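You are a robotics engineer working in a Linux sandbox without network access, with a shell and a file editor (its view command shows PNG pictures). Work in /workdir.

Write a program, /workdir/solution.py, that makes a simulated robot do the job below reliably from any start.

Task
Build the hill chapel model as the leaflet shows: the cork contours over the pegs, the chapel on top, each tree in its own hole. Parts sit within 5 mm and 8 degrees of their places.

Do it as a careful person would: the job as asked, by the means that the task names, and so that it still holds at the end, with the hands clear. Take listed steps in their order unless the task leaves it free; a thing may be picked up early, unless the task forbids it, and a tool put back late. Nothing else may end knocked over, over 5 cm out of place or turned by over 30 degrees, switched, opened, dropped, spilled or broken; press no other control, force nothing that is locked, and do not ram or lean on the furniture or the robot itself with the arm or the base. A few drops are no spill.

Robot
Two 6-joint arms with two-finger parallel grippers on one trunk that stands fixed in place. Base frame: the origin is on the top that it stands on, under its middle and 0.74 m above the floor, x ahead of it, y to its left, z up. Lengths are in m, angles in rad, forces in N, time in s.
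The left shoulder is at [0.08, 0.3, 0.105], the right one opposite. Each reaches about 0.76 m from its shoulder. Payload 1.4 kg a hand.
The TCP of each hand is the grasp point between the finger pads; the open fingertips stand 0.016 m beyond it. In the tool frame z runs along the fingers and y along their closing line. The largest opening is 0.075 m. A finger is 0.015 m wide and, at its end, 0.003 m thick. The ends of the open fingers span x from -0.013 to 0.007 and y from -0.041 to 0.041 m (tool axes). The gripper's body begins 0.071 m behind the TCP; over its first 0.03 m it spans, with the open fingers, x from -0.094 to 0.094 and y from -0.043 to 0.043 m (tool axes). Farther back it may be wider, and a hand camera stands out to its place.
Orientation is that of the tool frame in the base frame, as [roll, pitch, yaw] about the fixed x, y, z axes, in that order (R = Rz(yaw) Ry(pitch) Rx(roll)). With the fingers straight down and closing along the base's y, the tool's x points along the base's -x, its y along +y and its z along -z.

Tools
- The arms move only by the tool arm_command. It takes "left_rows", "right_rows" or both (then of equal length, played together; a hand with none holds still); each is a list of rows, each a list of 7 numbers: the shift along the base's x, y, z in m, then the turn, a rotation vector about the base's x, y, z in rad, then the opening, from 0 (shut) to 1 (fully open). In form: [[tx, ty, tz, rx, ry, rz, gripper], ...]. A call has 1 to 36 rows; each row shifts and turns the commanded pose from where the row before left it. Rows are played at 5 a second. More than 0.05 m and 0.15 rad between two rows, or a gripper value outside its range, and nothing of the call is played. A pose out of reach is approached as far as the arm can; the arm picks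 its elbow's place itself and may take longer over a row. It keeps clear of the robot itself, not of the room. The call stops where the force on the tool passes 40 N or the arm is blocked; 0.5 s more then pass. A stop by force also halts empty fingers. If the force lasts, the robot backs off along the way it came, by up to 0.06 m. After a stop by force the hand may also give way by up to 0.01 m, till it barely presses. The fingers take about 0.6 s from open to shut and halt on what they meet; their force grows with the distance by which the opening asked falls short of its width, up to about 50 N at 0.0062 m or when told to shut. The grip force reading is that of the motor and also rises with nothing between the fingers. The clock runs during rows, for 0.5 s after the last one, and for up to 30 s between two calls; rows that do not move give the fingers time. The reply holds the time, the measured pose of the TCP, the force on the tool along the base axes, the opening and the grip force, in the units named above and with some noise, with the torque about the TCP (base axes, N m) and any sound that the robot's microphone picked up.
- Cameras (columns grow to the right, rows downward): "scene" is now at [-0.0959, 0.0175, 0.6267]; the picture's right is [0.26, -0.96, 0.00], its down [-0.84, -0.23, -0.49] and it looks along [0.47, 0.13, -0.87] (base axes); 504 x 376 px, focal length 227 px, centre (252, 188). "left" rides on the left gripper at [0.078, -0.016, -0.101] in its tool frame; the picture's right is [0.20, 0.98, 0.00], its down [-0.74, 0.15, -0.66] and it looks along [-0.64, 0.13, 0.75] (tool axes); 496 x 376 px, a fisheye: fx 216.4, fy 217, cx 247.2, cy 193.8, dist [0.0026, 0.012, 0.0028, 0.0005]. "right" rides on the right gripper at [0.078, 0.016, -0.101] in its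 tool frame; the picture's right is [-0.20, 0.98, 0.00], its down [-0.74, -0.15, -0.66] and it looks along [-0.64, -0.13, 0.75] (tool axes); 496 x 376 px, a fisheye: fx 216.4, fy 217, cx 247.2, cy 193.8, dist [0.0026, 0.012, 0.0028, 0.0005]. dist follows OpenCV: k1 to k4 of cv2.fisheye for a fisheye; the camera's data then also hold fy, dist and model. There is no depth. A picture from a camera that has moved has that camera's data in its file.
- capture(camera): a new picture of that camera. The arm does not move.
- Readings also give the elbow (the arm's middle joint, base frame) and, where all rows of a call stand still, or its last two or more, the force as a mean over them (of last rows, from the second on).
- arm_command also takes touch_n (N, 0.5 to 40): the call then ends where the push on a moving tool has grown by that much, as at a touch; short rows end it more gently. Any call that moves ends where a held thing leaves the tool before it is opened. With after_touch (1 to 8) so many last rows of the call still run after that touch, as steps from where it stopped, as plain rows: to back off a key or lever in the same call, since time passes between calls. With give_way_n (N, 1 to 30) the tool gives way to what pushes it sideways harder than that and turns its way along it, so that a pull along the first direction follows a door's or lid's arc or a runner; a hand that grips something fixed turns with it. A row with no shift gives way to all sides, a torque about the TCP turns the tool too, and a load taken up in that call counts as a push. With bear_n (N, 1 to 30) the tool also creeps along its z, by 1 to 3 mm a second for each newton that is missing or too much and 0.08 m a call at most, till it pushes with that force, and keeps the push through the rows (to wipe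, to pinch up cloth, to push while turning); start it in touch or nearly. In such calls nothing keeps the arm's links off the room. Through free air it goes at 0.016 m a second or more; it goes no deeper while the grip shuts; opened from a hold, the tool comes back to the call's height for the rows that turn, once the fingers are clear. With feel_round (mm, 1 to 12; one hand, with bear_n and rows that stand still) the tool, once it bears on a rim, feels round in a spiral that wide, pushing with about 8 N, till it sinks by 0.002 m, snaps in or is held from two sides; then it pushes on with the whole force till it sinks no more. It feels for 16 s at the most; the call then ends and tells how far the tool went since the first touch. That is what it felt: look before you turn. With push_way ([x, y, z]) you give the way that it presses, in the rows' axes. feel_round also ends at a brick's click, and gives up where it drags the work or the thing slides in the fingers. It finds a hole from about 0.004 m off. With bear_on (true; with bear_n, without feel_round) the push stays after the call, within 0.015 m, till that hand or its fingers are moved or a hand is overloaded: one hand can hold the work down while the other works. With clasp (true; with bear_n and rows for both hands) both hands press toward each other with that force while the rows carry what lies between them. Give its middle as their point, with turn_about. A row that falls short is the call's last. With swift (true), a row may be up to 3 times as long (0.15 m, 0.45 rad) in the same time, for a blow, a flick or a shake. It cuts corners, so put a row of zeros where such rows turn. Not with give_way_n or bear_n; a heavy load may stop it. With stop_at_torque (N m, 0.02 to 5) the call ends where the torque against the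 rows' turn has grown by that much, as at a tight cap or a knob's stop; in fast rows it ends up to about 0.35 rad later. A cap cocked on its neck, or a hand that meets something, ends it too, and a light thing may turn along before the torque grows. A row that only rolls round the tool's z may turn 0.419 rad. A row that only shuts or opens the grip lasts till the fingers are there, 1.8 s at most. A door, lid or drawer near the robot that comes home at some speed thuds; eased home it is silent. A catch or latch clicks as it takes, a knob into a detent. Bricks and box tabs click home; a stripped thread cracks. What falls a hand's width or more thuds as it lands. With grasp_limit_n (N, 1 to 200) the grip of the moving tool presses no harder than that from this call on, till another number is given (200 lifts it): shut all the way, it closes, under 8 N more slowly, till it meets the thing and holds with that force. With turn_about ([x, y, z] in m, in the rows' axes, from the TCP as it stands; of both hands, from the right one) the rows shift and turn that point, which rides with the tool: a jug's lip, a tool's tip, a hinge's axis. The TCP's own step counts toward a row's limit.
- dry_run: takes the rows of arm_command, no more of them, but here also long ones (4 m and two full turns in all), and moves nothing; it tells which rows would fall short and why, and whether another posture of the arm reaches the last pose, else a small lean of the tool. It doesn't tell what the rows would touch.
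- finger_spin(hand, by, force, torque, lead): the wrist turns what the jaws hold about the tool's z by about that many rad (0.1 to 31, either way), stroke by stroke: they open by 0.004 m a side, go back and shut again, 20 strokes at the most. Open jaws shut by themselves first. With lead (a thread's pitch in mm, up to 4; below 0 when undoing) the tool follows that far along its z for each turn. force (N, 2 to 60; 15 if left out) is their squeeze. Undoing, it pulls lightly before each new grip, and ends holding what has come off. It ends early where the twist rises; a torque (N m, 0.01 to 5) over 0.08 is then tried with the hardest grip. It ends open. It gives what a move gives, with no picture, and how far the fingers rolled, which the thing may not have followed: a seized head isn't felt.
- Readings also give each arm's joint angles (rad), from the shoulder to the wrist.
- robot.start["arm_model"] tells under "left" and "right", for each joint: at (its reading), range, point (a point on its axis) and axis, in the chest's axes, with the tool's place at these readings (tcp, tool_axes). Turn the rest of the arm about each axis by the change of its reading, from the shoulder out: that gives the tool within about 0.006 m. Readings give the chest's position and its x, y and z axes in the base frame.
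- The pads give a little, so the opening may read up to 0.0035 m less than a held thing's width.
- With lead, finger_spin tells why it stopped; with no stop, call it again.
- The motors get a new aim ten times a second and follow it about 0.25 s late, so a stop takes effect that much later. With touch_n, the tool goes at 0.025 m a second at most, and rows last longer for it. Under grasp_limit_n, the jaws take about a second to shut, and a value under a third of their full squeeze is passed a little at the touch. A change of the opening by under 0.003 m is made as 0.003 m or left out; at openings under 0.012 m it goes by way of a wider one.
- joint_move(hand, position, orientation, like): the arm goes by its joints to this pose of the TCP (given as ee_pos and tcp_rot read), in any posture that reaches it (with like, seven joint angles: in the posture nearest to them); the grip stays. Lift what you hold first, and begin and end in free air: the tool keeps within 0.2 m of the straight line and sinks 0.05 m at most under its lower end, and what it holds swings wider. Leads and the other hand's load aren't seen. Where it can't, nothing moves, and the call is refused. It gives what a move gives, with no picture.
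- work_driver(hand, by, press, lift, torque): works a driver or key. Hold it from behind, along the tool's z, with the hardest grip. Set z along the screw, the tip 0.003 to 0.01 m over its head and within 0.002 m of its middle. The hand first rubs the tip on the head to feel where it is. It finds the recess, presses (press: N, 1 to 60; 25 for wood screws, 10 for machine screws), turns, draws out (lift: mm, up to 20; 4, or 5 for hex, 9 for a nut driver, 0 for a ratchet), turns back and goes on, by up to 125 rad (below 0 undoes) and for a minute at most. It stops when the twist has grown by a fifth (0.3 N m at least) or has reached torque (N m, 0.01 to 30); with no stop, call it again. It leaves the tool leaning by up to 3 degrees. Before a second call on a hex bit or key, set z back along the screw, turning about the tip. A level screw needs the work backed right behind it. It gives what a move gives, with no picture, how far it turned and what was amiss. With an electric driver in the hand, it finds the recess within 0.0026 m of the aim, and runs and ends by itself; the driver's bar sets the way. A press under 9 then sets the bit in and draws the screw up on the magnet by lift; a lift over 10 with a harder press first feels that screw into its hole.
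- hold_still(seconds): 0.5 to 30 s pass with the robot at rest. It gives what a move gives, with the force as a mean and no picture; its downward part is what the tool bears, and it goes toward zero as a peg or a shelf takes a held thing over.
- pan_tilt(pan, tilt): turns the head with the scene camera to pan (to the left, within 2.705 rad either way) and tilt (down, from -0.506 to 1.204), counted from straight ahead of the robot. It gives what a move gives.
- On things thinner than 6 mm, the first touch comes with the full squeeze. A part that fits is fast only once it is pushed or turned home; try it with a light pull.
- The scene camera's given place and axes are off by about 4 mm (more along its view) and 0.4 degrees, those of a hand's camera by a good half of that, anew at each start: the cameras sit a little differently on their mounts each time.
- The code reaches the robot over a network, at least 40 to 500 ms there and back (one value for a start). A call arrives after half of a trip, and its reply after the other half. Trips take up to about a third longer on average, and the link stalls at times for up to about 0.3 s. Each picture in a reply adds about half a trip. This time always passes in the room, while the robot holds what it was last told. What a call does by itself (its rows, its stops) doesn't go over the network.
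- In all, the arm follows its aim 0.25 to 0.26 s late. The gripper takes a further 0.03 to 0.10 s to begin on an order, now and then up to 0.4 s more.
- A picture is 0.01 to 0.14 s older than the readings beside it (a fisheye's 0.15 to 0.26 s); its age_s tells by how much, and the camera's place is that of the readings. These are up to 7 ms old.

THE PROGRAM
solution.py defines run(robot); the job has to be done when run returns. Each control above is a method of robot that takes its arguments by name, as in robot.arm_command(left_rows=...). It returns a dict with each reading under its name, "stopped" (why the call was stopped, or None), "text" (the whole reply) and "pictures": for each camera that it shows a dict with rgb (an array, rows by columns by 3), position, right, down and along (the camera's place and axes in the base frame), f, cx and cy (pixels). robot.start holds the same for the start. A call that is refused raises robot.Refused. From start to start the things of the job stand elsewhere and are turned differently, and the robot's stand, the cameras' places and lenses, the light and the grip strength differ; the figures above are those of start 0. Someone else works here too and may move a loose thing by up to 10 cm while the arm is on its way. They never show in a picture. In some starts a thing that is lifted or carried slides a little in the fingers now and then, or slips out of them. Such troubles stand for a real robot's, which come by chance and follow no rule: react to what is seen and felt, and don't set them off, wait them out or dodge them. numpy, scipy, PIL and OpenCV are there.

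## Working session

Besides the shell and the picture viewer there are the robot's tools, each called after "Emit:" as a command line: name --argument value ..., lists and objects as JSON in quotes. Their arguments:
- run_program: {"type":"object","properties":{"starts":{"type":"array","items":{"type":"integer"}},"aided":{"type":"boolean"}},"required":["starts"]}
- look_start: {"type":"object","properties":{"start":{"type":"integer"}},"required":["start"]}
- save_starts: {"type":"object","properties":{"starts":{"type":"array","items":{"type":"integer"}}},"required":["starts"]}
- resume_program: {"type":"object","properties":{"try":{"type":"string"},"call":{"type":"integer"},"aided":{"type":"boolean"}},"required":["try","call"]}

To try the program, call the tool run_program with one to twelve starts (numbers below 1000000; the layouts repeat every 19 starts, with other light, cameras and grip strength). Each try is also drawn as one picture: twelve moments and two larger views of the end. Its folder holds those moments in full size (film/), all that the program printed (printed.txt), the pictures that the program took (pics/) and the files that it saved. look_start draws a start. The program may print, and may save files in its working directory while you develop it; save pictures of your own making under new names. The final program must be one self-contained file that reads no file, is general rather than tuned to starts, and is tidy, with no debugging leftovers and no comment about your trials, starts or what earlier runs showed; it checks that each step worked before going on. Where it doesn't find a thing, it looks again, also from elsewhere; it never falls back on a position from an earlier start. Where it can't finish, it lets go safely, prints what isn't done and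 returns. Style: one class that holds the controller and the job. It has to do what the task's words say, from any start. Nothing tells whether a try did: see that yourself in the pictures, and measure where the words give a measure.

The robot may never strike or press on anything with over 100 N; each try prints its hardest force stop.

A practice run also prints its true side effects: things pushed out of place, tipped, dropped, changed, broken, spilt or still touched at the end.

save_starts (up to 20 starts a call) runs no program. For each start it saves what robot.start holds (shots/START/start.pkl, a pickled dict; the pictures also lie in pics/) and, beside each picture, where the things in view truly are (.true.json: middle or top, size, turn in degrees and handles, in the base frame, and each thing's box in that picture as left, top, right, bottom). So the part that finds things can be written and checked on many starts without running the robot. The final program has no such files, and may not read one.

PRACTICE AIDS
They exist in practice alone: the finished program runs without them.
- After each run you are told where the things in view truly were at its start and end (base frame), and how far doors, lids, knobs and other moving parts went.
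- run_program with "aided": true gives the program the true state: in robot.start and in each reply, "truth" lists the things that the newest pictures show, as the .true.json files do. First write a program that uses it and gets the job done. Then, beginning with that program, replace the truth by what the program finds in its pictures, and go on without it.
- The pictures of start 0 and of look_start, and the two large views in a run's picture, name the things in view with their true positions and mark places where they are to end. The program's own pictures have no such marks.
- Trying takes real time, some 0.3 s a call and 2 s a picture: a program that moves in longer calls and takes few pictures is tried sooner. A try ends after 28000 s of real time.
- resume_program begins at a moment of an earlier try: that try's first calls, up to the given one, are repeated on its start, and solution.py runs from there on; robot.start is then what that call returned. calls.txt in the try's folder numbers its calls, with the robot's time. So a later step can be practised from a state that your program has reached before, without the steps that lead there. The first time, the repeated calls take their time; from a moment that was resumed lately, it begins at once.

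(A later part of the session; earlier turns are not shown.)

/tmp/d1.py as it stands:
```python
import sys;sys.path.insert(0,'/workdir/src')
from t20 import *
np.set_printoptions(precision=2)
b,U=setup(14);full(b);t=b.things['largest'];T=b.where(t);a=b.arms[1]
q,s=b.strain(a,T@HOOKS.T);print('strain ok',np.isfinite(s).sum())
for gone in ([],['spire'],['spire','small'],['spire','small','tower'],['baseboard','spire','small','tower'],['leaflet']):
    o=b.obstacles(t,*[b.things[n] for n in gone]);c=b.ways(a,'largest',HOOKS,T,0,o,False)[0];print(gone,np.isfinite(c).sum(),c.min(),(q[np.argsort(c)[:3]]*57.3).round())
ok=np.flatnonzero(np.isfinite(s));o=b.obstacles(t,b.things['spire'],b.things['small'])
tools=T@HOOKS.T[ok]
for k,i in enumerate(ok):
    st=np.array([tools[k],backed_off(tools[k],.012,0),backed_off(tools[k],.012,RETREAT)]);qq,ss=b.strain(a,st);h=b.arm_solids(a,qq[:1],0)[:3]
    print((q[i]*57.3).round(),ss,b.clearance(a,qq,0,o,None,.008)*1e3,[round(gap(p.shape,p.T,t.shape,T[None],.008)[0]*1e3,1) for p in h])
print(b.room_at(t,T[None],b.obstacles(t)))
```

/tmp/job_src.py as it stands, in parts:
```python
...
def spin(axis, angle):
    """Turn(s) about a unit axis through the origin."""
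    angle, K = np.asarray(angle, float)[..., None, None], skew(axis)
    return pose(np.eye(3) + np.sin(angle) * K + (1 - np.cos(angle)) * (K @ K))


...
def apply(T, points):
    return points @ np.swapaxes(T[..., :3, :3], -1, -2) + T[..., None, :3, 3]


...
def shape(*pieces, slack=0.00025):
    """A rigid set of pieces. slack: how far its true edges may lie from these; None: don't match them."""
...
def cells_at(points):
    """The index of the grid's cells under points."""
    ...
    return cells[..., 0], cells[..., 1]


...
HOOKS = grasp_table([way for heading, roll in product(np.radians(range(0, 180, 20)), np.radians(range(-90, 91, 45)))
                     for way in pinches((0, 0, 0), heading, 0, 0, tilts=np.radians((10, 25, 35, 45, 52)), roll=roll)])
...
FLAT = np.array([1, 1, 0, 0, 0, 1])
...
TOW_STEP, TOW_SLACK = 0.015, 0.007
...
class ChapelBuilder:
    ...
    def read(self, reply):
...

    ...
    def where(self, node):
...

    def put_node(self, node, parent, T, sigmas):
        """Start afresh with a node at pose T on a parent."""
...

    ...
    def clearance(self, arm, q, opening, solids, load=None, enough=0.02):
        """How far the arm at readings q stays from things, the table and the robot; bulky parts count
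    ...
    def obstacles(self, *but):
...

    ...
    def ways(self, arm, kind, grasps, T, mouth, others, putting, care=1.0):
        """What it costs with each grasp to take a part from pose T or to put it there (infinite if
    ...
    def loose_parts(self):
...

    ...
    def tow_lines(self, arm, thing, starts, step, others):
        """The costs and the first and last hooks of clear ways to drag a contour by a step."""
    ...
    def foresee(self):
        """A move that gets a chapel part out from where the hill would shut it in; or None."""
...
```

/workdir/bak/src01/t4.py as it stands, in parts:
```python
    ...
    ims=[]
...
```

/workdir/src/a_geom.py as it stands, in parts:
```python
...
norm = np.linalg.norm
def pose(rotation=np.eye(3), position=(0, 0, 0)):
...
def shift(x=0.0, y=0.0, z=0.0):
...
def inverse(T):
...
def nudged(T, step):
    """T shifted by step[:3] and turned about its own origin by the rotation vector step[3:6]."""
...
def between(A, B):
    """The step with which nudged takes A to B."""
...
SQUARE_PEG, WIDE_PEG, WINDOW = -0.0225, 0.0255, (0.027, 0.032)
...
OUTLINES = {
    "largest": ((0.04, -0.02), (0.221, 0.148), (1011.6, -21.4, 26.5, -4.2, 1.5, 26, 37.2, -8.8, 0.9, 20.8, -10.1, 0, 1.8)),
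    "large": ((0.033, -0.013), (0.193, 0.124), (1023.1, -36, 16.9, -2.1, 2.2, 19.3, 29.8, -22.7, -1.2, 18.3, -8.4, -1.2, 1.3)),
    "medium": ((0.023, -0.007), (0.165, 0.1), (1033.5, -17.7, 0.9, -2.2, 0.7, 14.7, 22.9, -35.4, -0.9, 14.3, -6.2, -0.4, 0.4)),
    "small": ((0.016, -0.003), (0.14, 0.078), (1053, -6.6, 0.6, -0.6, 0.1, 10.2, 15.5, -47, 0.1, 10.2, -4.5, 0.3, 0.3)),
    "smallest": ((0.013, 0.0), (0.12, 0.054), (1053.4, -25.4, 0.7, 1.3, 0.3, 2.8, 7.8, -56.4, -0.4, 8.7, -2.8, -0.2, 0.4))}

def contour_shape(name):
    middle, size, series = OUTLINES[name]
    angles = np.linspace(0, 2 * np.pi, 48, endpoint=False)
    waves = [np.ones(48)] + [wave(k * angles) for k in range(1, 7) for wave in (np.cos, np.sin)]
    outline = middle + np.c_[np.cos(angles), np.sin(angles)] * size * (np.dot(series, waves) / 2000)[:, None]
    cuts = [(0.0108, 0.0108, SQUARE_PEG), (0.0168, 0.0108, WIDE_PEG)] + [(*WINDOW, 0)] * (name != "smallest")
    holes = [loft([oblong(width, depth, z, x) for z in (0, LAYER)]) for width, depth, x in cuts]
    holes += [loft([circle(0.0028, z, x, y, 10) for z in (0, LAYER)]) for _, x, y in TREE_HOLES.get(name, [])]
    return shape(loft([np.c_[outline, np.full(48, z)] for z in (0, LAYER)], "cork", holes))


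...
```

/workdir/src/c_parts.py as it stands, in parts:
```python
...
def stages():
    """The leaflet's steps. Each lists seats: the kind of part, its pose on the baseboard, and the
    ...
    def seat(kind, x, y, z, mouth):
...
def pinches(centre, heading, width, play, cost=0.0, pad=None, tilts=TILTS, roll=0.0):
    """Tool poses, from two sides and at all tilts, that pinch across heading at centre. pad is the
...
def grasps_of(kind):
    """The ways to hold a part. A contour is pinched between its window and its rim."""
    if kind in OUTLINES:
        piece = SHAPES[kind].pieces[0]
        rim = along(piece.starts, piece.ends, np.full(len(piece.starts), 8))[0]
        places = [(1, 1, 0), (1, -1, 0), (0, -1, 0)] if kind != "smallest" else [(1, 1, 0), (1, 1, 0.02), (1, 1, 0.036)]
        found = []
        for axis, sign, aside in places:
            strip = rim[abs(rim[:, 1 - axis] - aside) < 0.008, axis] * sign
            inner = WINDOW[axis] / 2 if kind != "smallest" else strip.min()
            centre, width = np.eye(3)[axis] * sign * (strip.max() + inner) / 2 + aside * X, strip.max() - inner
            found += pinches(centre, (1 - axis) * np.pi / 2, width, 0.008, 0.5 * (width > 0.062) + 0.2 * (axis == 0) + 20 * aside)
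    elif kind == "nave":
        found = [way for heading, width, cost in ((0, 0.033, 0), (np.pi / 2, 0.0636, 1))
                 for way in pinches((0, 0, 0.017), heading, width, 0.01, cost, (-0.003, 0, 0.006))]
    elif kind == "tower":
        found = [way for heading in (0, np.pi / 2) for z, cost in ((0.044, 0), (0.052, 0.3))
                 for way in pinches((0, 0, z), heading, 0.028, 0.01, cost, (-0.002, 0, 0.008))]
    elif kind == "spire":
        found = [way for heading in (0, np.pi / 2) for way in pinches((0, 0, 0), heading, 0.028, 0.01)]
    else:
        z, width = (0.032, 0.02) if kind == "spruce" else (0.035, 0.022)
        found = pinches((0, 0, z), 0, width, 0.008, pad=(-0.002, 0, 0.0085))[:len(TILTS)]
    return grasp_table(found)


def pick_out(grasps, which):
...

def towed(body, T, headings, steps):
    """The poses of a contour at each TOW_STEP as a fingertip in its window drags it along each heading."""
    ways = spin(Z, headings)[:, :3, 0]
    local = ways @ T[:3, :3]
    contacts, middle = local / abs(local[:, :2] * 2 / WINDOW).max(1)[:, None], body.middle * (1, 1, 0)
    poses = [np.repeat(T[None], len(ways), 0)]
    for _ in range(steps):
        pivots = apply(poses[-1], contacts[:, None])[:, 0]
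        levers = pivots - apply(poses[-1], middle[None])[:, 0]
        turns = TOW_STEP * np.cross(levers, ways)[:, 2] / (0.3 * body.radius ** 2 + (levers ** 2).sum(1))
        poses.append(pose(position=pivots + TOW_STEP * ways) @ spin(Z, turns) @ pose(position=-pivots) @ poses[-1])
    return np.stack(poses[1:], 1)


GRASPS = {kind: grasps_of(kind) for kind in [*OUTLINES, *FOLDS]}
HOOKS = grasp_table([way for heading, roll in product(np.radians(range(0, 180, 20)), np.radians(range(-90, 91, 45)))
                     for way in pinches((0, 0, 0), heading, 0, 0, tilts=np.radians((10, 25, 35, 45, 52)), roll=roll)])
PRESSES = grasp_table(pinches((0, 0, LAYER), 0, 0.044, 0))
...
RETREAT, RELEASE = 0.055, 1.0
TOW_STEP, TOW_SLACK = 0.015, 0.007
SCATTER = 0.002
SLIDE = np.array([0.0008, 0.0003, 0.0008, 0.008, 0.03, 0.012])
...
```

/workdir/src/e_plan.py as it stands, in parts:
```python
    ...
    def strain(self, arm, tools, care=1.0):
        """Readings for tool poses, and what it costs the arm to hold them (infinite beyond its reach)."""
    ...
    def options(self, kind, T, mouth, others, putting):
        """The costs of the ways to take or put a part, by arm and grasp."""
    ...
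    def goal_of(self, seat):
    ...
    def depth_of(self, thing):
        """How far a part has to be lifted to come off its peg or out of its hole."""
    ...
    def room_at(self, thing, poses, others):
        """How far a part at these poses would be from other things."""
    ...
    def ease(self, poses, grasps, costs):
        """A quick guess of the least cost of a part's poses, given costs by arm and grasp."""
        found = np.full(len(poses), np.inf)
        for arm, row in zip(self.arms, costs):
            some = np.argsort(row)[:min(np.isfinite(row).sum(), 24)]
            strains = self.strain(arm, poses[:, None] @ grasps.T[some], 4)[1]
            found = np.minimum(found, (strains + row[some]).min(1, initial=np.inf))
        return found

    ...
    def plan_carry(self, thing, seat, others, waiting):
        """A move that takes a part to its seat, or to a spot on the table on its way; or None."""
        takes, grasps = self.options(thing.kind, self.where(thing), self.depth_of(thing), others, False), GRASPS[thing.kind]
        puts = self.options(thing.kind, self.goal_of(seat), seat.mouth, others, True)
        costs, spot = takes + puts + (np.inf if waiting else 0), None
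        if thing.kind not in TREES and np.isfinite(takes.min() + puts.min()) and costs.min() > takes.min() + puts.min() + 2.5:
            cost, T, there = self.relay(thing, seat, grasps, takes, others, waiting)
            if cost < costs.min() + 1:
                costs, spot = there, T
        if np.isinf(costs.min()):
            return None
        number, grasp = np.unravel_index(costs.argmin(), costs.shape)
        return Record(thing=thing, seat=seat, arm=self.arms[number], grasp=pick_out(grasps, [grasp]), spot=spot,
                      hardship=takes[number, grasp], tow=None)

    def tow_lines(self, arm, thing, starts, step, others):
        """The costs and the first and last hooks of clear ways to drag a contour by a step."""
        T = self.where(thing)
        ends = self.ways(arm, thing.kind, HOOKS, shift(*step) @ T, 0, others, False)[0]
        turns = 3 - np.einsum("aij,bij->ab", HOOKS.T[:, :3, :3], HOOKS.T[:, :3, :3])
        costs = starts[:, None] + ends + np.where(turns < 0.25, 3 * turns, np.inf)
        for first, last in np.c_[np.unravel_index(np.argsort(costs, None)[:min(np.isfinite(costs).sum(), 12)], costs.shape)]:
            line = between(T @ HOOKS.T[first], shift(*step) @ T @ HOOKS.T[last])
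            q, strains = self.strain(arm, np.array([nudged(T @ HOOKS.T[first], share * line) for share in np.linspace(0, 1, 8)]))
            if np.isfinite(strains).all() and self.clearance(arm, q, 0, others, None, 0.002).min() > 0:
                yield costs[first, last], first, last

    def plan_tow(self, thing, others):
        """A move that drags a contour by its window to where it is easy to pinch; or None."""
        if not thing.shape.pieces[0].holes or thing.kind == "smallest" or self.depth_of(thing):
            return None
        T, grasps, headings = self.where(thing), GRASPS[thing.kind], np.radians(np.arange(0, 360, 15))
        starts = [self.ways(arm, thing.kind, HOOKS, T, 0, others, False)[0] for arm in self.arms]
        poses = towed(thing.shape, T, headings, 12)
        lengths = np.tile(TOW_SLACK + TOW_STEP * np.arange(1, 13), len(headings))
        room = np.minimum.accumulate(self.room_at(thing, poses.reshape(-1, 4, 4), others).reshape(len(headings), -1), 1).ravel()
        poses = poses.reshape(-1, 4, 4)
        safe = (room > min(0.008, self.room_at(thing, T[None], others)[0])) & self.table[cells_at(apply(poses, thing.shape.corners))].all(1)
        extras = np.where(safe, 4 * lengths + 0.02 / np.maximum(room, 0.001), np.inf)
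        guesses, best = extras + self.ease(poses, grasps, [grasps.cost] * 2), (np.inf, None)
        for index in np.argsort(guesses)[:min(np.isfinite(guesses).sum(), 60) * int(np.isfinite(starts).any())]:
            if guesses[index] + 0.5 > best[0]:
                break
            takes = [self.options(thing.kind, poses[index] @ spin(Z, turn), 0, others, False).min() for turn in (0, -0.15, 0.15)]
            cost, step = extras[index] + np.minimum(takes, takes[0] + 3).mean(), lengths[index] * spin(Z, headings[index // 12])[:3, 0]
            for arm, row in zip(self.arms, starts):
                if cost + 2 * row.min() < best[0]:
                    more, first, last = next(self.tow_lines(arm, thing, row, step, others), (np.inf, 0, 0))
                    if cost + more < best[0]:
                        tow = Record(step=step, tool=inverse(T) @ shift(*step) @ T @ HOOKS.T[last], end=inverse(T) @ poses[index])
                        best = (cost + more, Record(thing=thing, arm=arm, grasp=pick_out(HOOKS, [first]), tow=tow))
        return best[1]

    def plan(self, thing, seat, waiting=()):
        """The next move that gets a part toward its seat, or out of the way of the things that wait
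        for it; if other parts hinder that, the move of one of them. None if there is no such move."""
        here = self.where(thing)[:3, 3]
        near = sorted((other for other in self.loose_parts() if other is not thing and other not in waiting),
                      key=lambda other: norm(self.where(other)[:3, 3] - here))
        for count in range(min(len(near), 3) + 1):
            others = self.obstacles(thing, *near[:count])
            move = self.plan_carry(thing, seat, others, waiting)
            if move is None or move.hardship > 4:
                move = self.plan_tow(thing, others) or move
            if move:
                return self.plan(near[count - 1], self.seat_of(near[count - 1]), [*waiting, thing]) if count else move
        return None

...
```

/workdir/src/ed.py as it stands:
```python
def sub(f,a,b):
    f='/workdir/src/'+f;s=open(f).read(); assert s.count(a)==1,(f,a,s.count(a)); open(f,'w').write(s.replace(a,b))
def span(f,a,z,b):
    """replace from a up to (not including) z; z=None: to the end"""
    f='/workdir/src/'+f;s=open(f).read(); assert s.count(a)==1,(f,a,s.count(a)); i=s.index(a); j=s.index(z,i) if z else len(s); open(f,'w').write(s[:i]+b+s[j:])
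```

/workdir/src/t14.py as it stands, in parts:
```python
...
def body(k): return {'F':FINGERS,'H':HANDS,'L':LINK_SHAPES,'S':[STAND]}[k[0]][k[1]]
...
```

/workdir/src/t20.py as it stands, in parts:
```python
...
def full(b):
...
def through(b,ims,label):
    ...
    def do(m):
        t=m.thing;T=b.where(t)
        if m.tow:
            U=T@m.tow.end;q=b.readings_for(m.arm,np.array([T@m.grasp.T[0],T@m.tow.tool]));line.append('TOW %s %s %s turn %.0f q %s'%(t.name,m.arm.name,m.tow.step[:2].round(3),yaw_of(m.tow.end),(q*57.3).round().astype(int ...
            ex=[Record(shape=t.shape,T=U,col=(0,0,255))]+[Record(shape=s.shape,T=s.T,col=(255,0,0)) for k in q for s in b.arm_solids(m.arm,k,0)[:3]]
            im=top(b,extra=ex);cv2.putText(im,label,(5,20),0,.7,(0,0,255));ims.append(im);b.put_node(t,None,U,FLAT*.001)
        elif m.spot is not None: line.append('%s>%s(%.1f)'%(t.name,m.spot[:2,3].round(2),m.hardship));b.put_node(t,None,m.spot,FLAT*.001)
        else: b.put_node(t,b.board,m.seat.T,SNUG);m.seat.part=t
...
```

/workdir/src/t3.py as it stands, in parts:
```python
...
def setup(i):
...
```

```bash
cd /workdir/src; export OMP_NUM_THREADS=1; python3 - <<'E'
from ed import *
sub('c_parts.py','pinches((0, 0, 0), heading, 0, 0, tilts=np.radians((10, 25, 35, 45, 52)), roll=roll)','pinches((0, 0, 0.002), heading, 0, 0, tilts=np.radians((10, 25, 35, 43, 49, 54)), roll=roll)')
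sub('c_parts.py','np.radians(range(0, 180, 20))','np.radians(range(0, 180, 15))')
sub('e_plan.py','def plan_tow(self, thing, others):','def plan_tow(self, thing, seat, others):')
sub('e_plan.py','self.plan_tow(thing, others)','self.plan_tow(thing, seat, others)')
sub('e_plan.py','''        guesses, best = extras + self.ease(poses, grasps, [grasps.cost] * 2), (np.inf, None)
''','''        puts = self.options(thing.kind, self.goal_of(seat), seat.mouth, others, True)
        puts = np.minimum(puts, puts.min() + grasps.cost + 4)
        guesses, best = extras + self.ease(poses, grasps, puts), (np.inf, None)
''')
sub('e_plan.py','takes = [self.options(thing.kind, poses[index] @ spin(Z, turn), 0, others, False).min() for turn in (0, -0.15, 0.15)]','takes = [(puts + self.options(thing.kind, poses[index] @ spin(Z, turn), 0, others, False)).min() for turn in (0, -0.15, 0.15)]')
E
cat >> /tmp/d1.py <<'E'
o=b.obstacles(t,b.things['spire']);H=np.radians(np.arange(0,360,15));P=towed(t.shape,T,H,12);seat=b.stages[0][0]
room=np.minimum.accumulate(b.room_at(t,P.reshape(-1,4,4),o).reshape(24,-1),1);ont=b.table[cells_at(apply(P,t.shape.corners))].all(-1)
puts=b.options(t.kind,b.goal_of(seat),seat.mouth,o,True);print(puts.reshape(2,6,-1).round(1))
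e=b.ease(P.reshape(-1,4,4),GRASPS[t.kind],np.minimum(puts,puts.min()+4)).reshape(24,-1)
for k in range(10,20): print(k*15,(room[k]*1e3).round(),ont[k]*1,e[k].round(1))
print(b.plan_tow(t,seat,o))
E
python3 /tmp/d1.py | tail -42
```

```text
['leaflet'] 9 1.9251557883846475 [[ 16.  66.  50.  10.   0.  90.]
 [ 20.  65.  52.  10. -15. 101.]
 [ 24.  68.  46.  12.  -7. -85.]]
[ 20.  73.  29.  25. -15.  56.] [1.56  inf 0.77] [4. 8. 8.] [np.float64(4.1), np.float64(2.4), np.float64(8.0)]
[ 20.  69.  40.  23. -14. 102.] [1.03 1.08 0.87] [4. 8. 8.] [np.float64(5.2), np.float64(3.2), np.float64(8.0)]
[ 20.  65.  52.  10. -15. 101.] [0.78 0.79 0.62] [4. 8. 8.] [np.float64(4.4), np.float64(2.1), np.float64(8.0)]
[ 24.  75.  29.  28.  -6. -85.] [1.68  inf 0.87] [4. 8. 8.] [np.float64(3.2), np.float64(3.8), np.float64(8.0)]
[ 24.  68.  46.  12.  -7. -85.] [0.78 0.8  0.52] [4. 8. 8.] [np.float64(2.1), np.float64(3.8), np.float64(8.0)]
[16. 71. 37. 23.  0. 90.] [1.07 1.15 0.76] [4. 8. 8.] [np.float64(4.8), np.float64(3.2), np.float64(8.0)]
[16. 66. 50. 10.  0. 90.] [0.69 0.71 0.49] [4. 8. 8.] [np.float64(4.8), np.float64(2.1), np.float64(8.0)]
[ 20.  69.  41.  22.   8. -97.] [0.98 1.03 0.76] [4. 8. 8.] [np.float64(3.2), np.float64(2.3), np.float64(8.0)]
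[ 20.  65.  53.   9.   9. -96.] [0.7  0.72 0.52] [0.51 8.   8.  ] [np.float64(2.1), np.float64(2.2), np.float64(5.4)]
[ 20.  73.  31.  23.   9. -52.] [1.28 2.43 0.69] [-2.95  8.    8.  ] [np.float64(2.6), np.float64(5.9), np.float64(8.0)]
[12. 74. 35. 19. 15. 79.] [1.12 1.22 0.7 ] [4. 8. 8.] [np.float64(4.0), np.float64(1.9), np.float64(5.4)]
[  17.   71.   35.   28.   22. -110.] [1.36 1.4  1.26] [4. 8. 8.] [np.float64(2.7), np.float64(1.5), np.float64(8.0)]
[  16.   66.   49.   15.   24. -108.] [1.03 1.05 0.91] [0.51 7.08 8.  ] [np.float64(1.7), np.float64(1.4), np.float64(3.9)]
[ 24.  69.  43.  21. -30. 114.] [1.84 1.86 2.6 ] [4. 8. 8.] [np.float64(3.8), np.float64(2.1), np.float64(8.0)]
[0.03]
[[[inf inf inf inf inf inf inf inf inf inf inf inf 3.7 1.8 inf inf inf inf inf]
  [inf inf inf inf inf inf inf inf inf inf inf inf inf inf inf inf inf inf inf]
  [inf inf inf inf inf inf inf inf inf inf inf inf inf inf inf inf inf inf inf]
  [inf inf inf inf inf inf inf inf inf inf inf inf inf inf inf inf inf inf inf]
  [inf inf inf inf inf inf inf inf inf inf inf inf inf inf inf inf inf inf inf]
  [inf inf inf inf inf inf inf inf inf inf inf inf 1.6 1.2 1.1 1.2 1.4 1.5 1.9]]

 [[inf inf inf inf inf inf inf inf inf inf 1.4 1.1 1.1 1.3 inf inf inf inf inf]
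  [inf inf inf inf inf inf inf inf inf inf inf inf inf inf inf inf inf inf inf]
  [inf inf inf inf inf inf inf inf inf inf inf inf inf inf inf inf inf inf inf]
  [inf inf inf inf inf inf inf inf inf inf inf inf inf inf inf inf inf inf inf]
  [inf inf inf inf inf inf inf inf inf 1.6 1.1 1.  1.1 1.1 1.3 1.6 2.  inf inf]
  [inf inf 2.1 2.1 2.2 inf inf inf inf inf inf inf inf inf inf inf inf inf inf]]]
150 [ 30.  30.  30.  23.  10.  -3. -10. -10. -10. -10. -10. -10.] [1 1 1 1 1 1 1 1 1 1 1 1] [inf inf 5.8 5.7 5.4 5.2 5.2 5.2 2.6 2.2 1.9 1.7]
165 [ 30.  30.  30.  18.   4. -10. -10. -10. -10. -10. -10. -10.] [1 1 1 1 1 1 1 1 1 1 1 1] [inf 5.7 5.5 5.3 5.2 5.2 2.6 2.2 1.9 1.7 1.5 1.4]
180 [ 30.  30.  30.  16.   1. -10. -10. -10. -10. -10. -10. -10.] [1 1 1 1 1 1 1 1 1 1 1 1] [6.  5.5 5.3 5.2 5.2 2.7 2.3 1.9 1.7 1.5 1.4 1.3]
195 [ 30.  30.  30.  17.   3. -10. -10. -10. -10. -10. -10. -10.] [1 1 1 1 1 1 1 1 1 1 1 1] [5.9 5.4 5.2 5.2 5.2 2.6 1.9 1.6 1.5 1.3 1.2 1.2]
210 [ 30.  30.  30.  22.   9.  -5. -10. -10. -10. -10. -10. -10.] [1 1 1 1 1 1 1 1 1 1 1 1] [5.8 5.4 5.2 5.2 5.2 2.3 1.8 1.6 1.5 1.3 1.2 1.2]
225 [ 30.  30.  30.  29.  18.   7.  -4. -10. -10. -10. -10. -10.] [1 1 1 1 1 1 1 1 1 1 1 1] [5.8 5.4 5.2 5.2 5.2 5.1 1.9 1.6 1.5 1.4 1.3 1.3]
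240 [30. 30. 30. 30. 30. 24. 16.  8.  2. -2. -3. -3.] [1 1 1 1 1 1 1 1 1 1 1 1] [5.8 5.4 5.2 5.2 5.2 5.2 2.4 1.9 1.8 1.7 1.6 1.5]
255 [30. 30. 30. 30. 30. 28. 15.  1.  0. -5. -5. -5.] [1 1 1 1 1 1 1 1 1 1 1 1] [5.8 5.4 5.2 5.2 5.2 5.2 5.2 5.2 5.2 5.3 5.3 5.3]
270 [30. 30. 30. 30. 30. 20.  5.  0.  0. -5. -5. -5.] [1 1 1 1 1 1 1 1 1 1 1 1] [6.  5.5 5.4 5.3 5.2 5.2 5.3 5.4 5.5 5.8 inf inf]
285 [30. 30. 30. 30. 30. 21.  6.  0.  0.  0. -5. -5.] [1 1 1 1 1 1 1 1 1 1 1 1] [inf 5.7 5.6 5.5 5.5 5.6 5.7 6.2 inf inf inf inf]
None
```

```bash
cd /workdir/src; export OMP_NUM_THREADS=1; cat > /tmp/d2.py <<'E'
import sys;sys.path.insert(0,'/workdir/src')
from t20 import *
np.set_printoptions(precision=1)
b,U=setup(14);full(b);t=b.things['largest'];T=b.where(t);a=b.arms[1]
H=np.radians(np.arange(0,360,15));P=towed(t.shape,T,H,12);seat=b.stages[0][0]
for gone in (['spire'],['spire','small','tower']):
  o=b.obstacles(t,*[b.things[n] for n in gone]);room=np.minimum.accumulate(b.room_at(t,P.reshape(-1,4,4),o).reshape(24,-1),1)
  st=b.ways(a,t.kind,HOOKS,T,0,o,False)[0]
  for k in range(12,19):
    print(k*15,[(j,round(float(b.options(t.kind,P[k,j],0,o,False).min()),1),round(float(next(b.tow_lines(a,t,st,(TOW_SLACK+TOW_STEP*(j+1))*spin(Z,H[k])[:3,0],o),[np.inf])[0]),1)) for j in range(1,12,2) if room[k,j]>.008],flush=True)
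E
python3 /tmp/d2.py | tail -42
```

```text
180 [(1, inf, 3.4), (3, inf, 3.6)]
195 [(1, inf, 3.3), (3, inf, 3.5)]
210 [(1, inf, 3.3), (3, inf, 3.5)]
225 [(1, inf, 3.4), (3, inf, 3.3)]
240 [(1, inf, 3.4), (3, inf, 3.3), (5, inf, 3.2), (7, inf, 3.2)]
255 [(1, inf, 3.5), (3, inf, 3.4), (5, inf, 3.3)]
270 [(1, inf, 3.7), (3, inf, 3.6), (5, inf, 3.5)]
180 [(1, inf, 3.4), (3, inf, 3.6)]
195 [(1, inf, 3.3), (3, inf, 3.5)]
210 [(1, inf, 3.3), (3, inf, 3.5)]
225 [(1, inf, 3.4), (3, inf, 3.3)]
240 [(1, inf, 3.4), (3, inf, 3.3), (5, inf, 3.2), (7, inf, 3.2)]
255 [(1, inf, 3.5), (3, inf, 3.4), (5, inf, 3.3), (7, inf, 3.2), (9, 1.5, 3.2), (11, 1.7, 3.2)]
270 [(1, inf, 3.7), (3, inf, 3.6), (5, inf, 3.5), (7, 2.6, 3.5), (9, inf, 3.4), (11, inf, 3.4)]
```

```bash
cd /workdir/src; export OMP_NUM_THREADS=1; cat > /tmp/e4.py <<'E'
import sys;sys.path.insert(0,'/workdir/src')
from ed import *
span('e_plan.py','    def tow_lines(','    def plan(self','''    def tow_line(self, arm, thing, starts, step, others):
        """The cost and the first and last hook of the best clear way to drag a contour by a step."""
        T = self.where(thing)
        ends = self.ways(arm, thing.kind, HOOKS, shift(*step) @ T, 0, others, False)[0]
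        turns = 3 - np.einsum("aij,bij->ab", HOOKS.T[:, :3, :3], HOOKS.T[:, :3, :3])
        costs = starts[:, None] + ends + np.where(turns < 0.25, 3 * turns, np.inf)
        for first, last in zip(*np.unravel_index(cheapest(costs, 12), costs.shape)):
            line = between(T @ HOOKS.T[first], shift(*step) @ T @ HOOKS.T[last])
            q, strains = self.strain(arm, np.array([nudged(T @ HOOKS.T[first], share * line) for share in np.linspace(0, 1, 8)]))
            if np.isfinite(strains).all() and self.clearance(arm, q, 0, others, None, 0.002).min() > 0:
                return costs[first, last], first, last
        return np.inf, None, None

    def plan_tow(self, thing, seat, others):
        """A move that drags a contour by its window to where it is easy to pinch; or None."""
        if thing.kind not in WINDOWED or self.depth_of(thing):
            return None
        T, grasps = self.where(thing), GRASPS[thing.kind]
        starts = [self.ways(arm, thing.kind, HOOKS, T, 0, others, False)[0] for arm in self.arms]
        steps, poses = towed(thing.shape, T)
        room = np.minimum.accumulate(self.room_at(thing, poses.reshape(-1, 4, 4), others).reshape(poses.shape[:2]), 1)
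        safe = (room > min(0.008, self.room_at(thing, T[None], others)[0])) & self.table[cells_at(apply(poses, thing.shape.corners))].all(-1)
        if np.isinf(starts).all() or not safe.any():
            return None
        steps, poses, extras = steps[safe], poses[safe], 4 * norm(steps[safe], axis=1) + 0.02 / np.maximum(room[safe], 0.001)
        puts = self.options(thing.kind, self.goal_of(seat), seat.mouth, others, True)
        puts = np.minimum(puts, puts.min() + grasps.cost + 4)

        def onward(T):
            return (puts + self.options(thing.kind, T, 0, others, False)).min()

        guesses, best = extras + self.ease(poses, grasps, puts), (np.inf, None)
        for index in cheapest(guesses, 100):
            cost = onward(poses[index]) if guesses[index] + 2 * np.min(starts) < best[0] else np.inf
            if np.isfinite(cost):
                cost = extras[index] + np.mean([min(onward(poses[index] @ spin(Z, turn)), cost + 3) for turn in (-0.15, 0.15)])
            for arm, row in zip(self.arms, starts):
                if cost + 2 * row.min() < best[0]:
                    more, first, last = self.tow_line(arm, thing, row, steps[index], others)
                    if cost + more < best[0]:
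                        tow = Record(tool=inverse(T) @ shift(*steps[index]) @ T @ HOOKS.T[last], end=inverse(T) @ poses[index])
                        best = (cost + more, Record(thing=thing, arm=arm, grasp=pick_out(HOOKS, [first]), tow=tow))
        return best[1]

''')
sub('e_plan.py','some = np.argsort(row)[:min(np.isfinite(row).sum(), 24)]','some = cheapest(row, 24)')
span('c_parts.py','def towed(','GRASPS = {kind','''def towed(body, T):
    """Steps of a fingertip in a contour's window, by heading and length, and the poses that they drag it to."""
    ways, pace = spin(Z, np.radians(np.arange(0, 360, 15)))[:, :3, 0], 0.007
    local = ways @ T[:3, :3]
    contacts, poses = local / abs(local[:, :2] * 2 / WINDOW).max(1)[:, None], [np.repeat(T[None], len(ways), 0)]
    for _ in range(27):
        pivots = apply(poses[-1], contacts[:, None])[:, 0]
        levers = (pivots - apply(poses[-1], body.middle[None])[:, 0]) * (1, 1, 0)
        turns = pace * np.cross(levers, ways)[:, 2] / (0.3 * body.radius ** 2 + (levers ** 2).sum(1))
        poses.append(pose(position=pivots + pace * ways) @ spin(Z, turns) @ pose(position=-pivots) @ poses[-1])
    # The fingertip crosses the window for one pace before it pulls.
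    return ways[:, None] * pace * np.arange(4, 29, 3)[:, None], np.stack(poses[3::3], 1)


def cheapest(costs, count):
    """The flat indices of the lowest finite costs, count at most."""
    return np.argsort(costs, None)[:min(np.isfinite(costs).sum(), count)]


''')
sub('c_parts.py','TOW_STEP, TOW_SLACK = 0.015, 0.007\n','')
sub('a_geom.py','def contour_shape(name):','WINDOWED = list(OUTLINES)[:-1]\n\n\ndef contour_shape(name):')
sub('a_geom.py','0.4))}\n\n\nWINDOWED','0.4))}\nWINDOWED')
sub('a_geom.py','(name != "smallest")','(name in WINDOWED)')
s=open('/workdir/src/c_parts.py').read().replace('if kind != "smallest"','if kind in WINDOWED');open('/workdir/src/c_parts.py','w').write(s)
E
python3 /tmp/e4.py; sed -i 's/m.tow.step\[:2\].round(3)/(U-T)[:2,3].round(3)/' t20.py
(timeout 560 python3 t20.py c22 1 9 11 > /tmp/a.txt 2>&1 &  timeout 560 python3 t20.py c23 14 13 > /tmp/b.txt 2>&1; wait); cat /tmp/a.txt /tmp/b.txt; python3 -c "
import cv2,numpy as np
a=cv2.imread('/workdir/v/c22.png');b=cv2.imread('/workdir/v/c23.png');w=max(a.shape[1],b.shape[1]);cv2.imwrite('/workdir/v/c24.png',np.vstack([np.pad(x,((0,0),(0,w-x.shape[1]),(0,0))) for x in(a,b)]))"
```

```text
1 spire>[0.34 0.07](1.0) | small>[0.22 0.16](1.8) | TOW largest right [-0.059 -0.166] turn 58 q [[19, 67, 44, 20, -7, 96], [2, 54, 60, 31, 5, 83]] | TOW largest right [-0.02  -0.006] turn -1 q [[4, 48, 70, 19, 2, 42], [4, 48, 66, 31, 2, 42]] | medium>[ 0.22 -0.08](1.0) | smallest>[ 0.26 -0.08](0.9) 24s
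9 TOW small left [-0.084  0.125] turn -39 q [[0, 53, 60, 27, -18, 65], [15, 45, 71, 37, -22, 81]] | smallest>[ 0.34 -0.03](0.6) 12s
11 TOW small left [-0.067  0.055] turn -29 q [[6, 52, 59, 34, 0, -45], [15, 39, 82, 24, -5, -38]] 12s
14 early | spire>[0.26 0.14](0.9) | largest NOPLAN | medium>[ 0.22 -0.05](1.0) | TOW small right [-0.037  0.02 ] turn -5 q [[8, 63, 47, 31, -20, -67], [11, 58, 53, 39, -18, -62]] | smallest>[ 0.19 -0.1 ](2.2) 16s
13 TOW small left [-0.103  0.023] turn -13 q [[-1, 58, 53, 27, -6, 51], [2, 37, 86, 23, -6, 54]] | tower>[ 0.43 -0.  ](0.6) | spire>[0.38 0.02](1.3) 15s
```

View /workdir/v/c24.png

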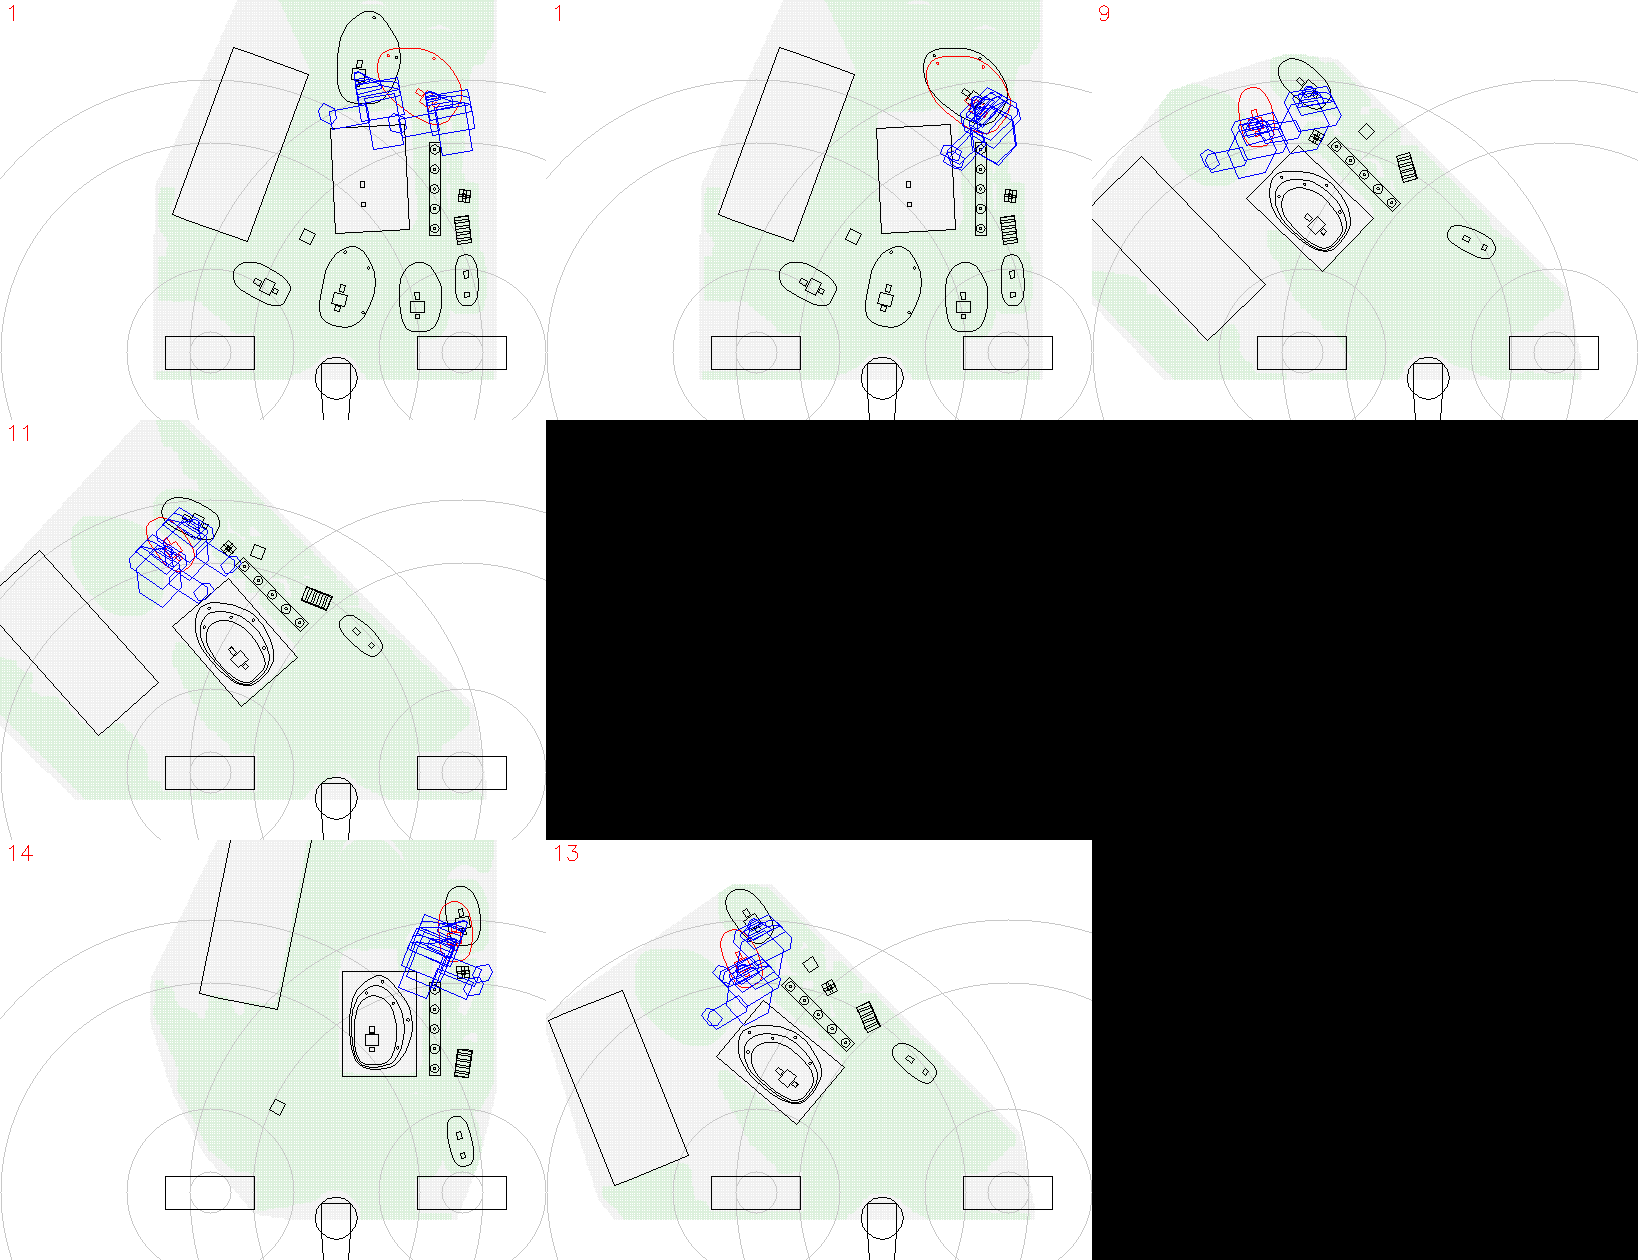

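```bash
cd /workdir/src; export OMP_NUM_THREADS=1; cat > /tmp/d2.py <<'E'
import sys;sys.path.insert(0,'/workdir/src')
from t20 import *
np.set_printoptions(precision=2)
b,U=setup(14);full(b);t=b.things['largest'];T=b.where(t);a=b.arms[1];seat=b.stages[0][0]
m=b.foresee();b.put_node(m.thing,None,m.spot,FLAT*.001)
print([(o.name,norm(b.where(o)[:3,3]-T[:3,3]).round(2)) for o in b.loose_parts()])
for gone in (['small'],['small','tower']):
  o=b.obstacles(t,*[b.things[n] for n in gone]);m=b.plan_tow(t,seat,o);print(gone,m and (T@m.tow.end)[:2,3])
  st=b.ways(a,t.kind,HOOKS,T,0,o,False)[0];steps,poses=towed(t.shape,T);room=np.minimum.accumulate(b.room_at(t,poses.reshape(-1,4,4),o).reshape(poses.shape[:2]),1)
  puts=b.options(t.kind,b.goal_of(seat),seat.mouth,o,True);puts=np.minimum(puts,puts.min()+GRASPS[t.kind].cost+4)
  for k in range(16,19):
    print(k*15,[(j,int(room[k,j]*1e3),b.table[cells_at(apply(poses[k,j],t.shape.corners))].all()*1,round(float(b.ease(poses[k,j][None],GRASPS[t.kind],puts)[0]),1),round(float(b.options(t.kind,poses[k,j],0,o,False).min()),1)) for j in range(3,9) if room[k,j]>.004],flush=True)
E
python3 /tmp/d2.py | tail -42 | sed 's/np.int64//g; s/np.float64//g'
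```

```text
[('largest', (0.0)), ('large', (0.58)), ('medium', (0.57)), ('small', (0.24)), ('smallest', (0.61)), ('tower', (0.28)), ('spire', (0.51)), ('nave', (0.43))]
['small'] None
240 [(3, 27, (1), inf, inf), (4, 16, (1), 2.4, inf), (5, 5, (1), 1.9, inf)]
255 [(3, 30, (1), inf, inf), (4, 30, (1), inf, inf), (5, 30, (1), inf, inf), (6, 30, (1), inf, inf), (7, 19, (1), inf, inf), (8, 11, (1), inf, inf)]
270 [(3, 30, (1), inf, inf), (4, 30, (1), inf, inf), (5, 30, (1), inf, inf), (6, 30, (1), inf, inf), (7, 30, (1), inf, inf), (8, 30, (1), inf, inf)]
['small', 'tower'] None
240 [(3, 27, (1), inf, inf), (4, 16, (1), 2.4, inf), (5, 5, (1), 1.9, inf)]
255 [(3, 30, (1), inf, inf), (4, 30, (1), inf, inf), (5, 30, (1), inf, inf), (6, 30, (1), inf, 1.4), (7, 30, (1), inf, 1.6), (8, 30, (1), inf, 1.6)]
270 [(3, 30, (1), inf, inf), (4, 30, (1), inf, inf), (5, 30, (1), inf, inf), (6, 30, (1), inf, inf), (7, 30, (1), inf, inf), (8, 30, (1), inf, inf)]
```

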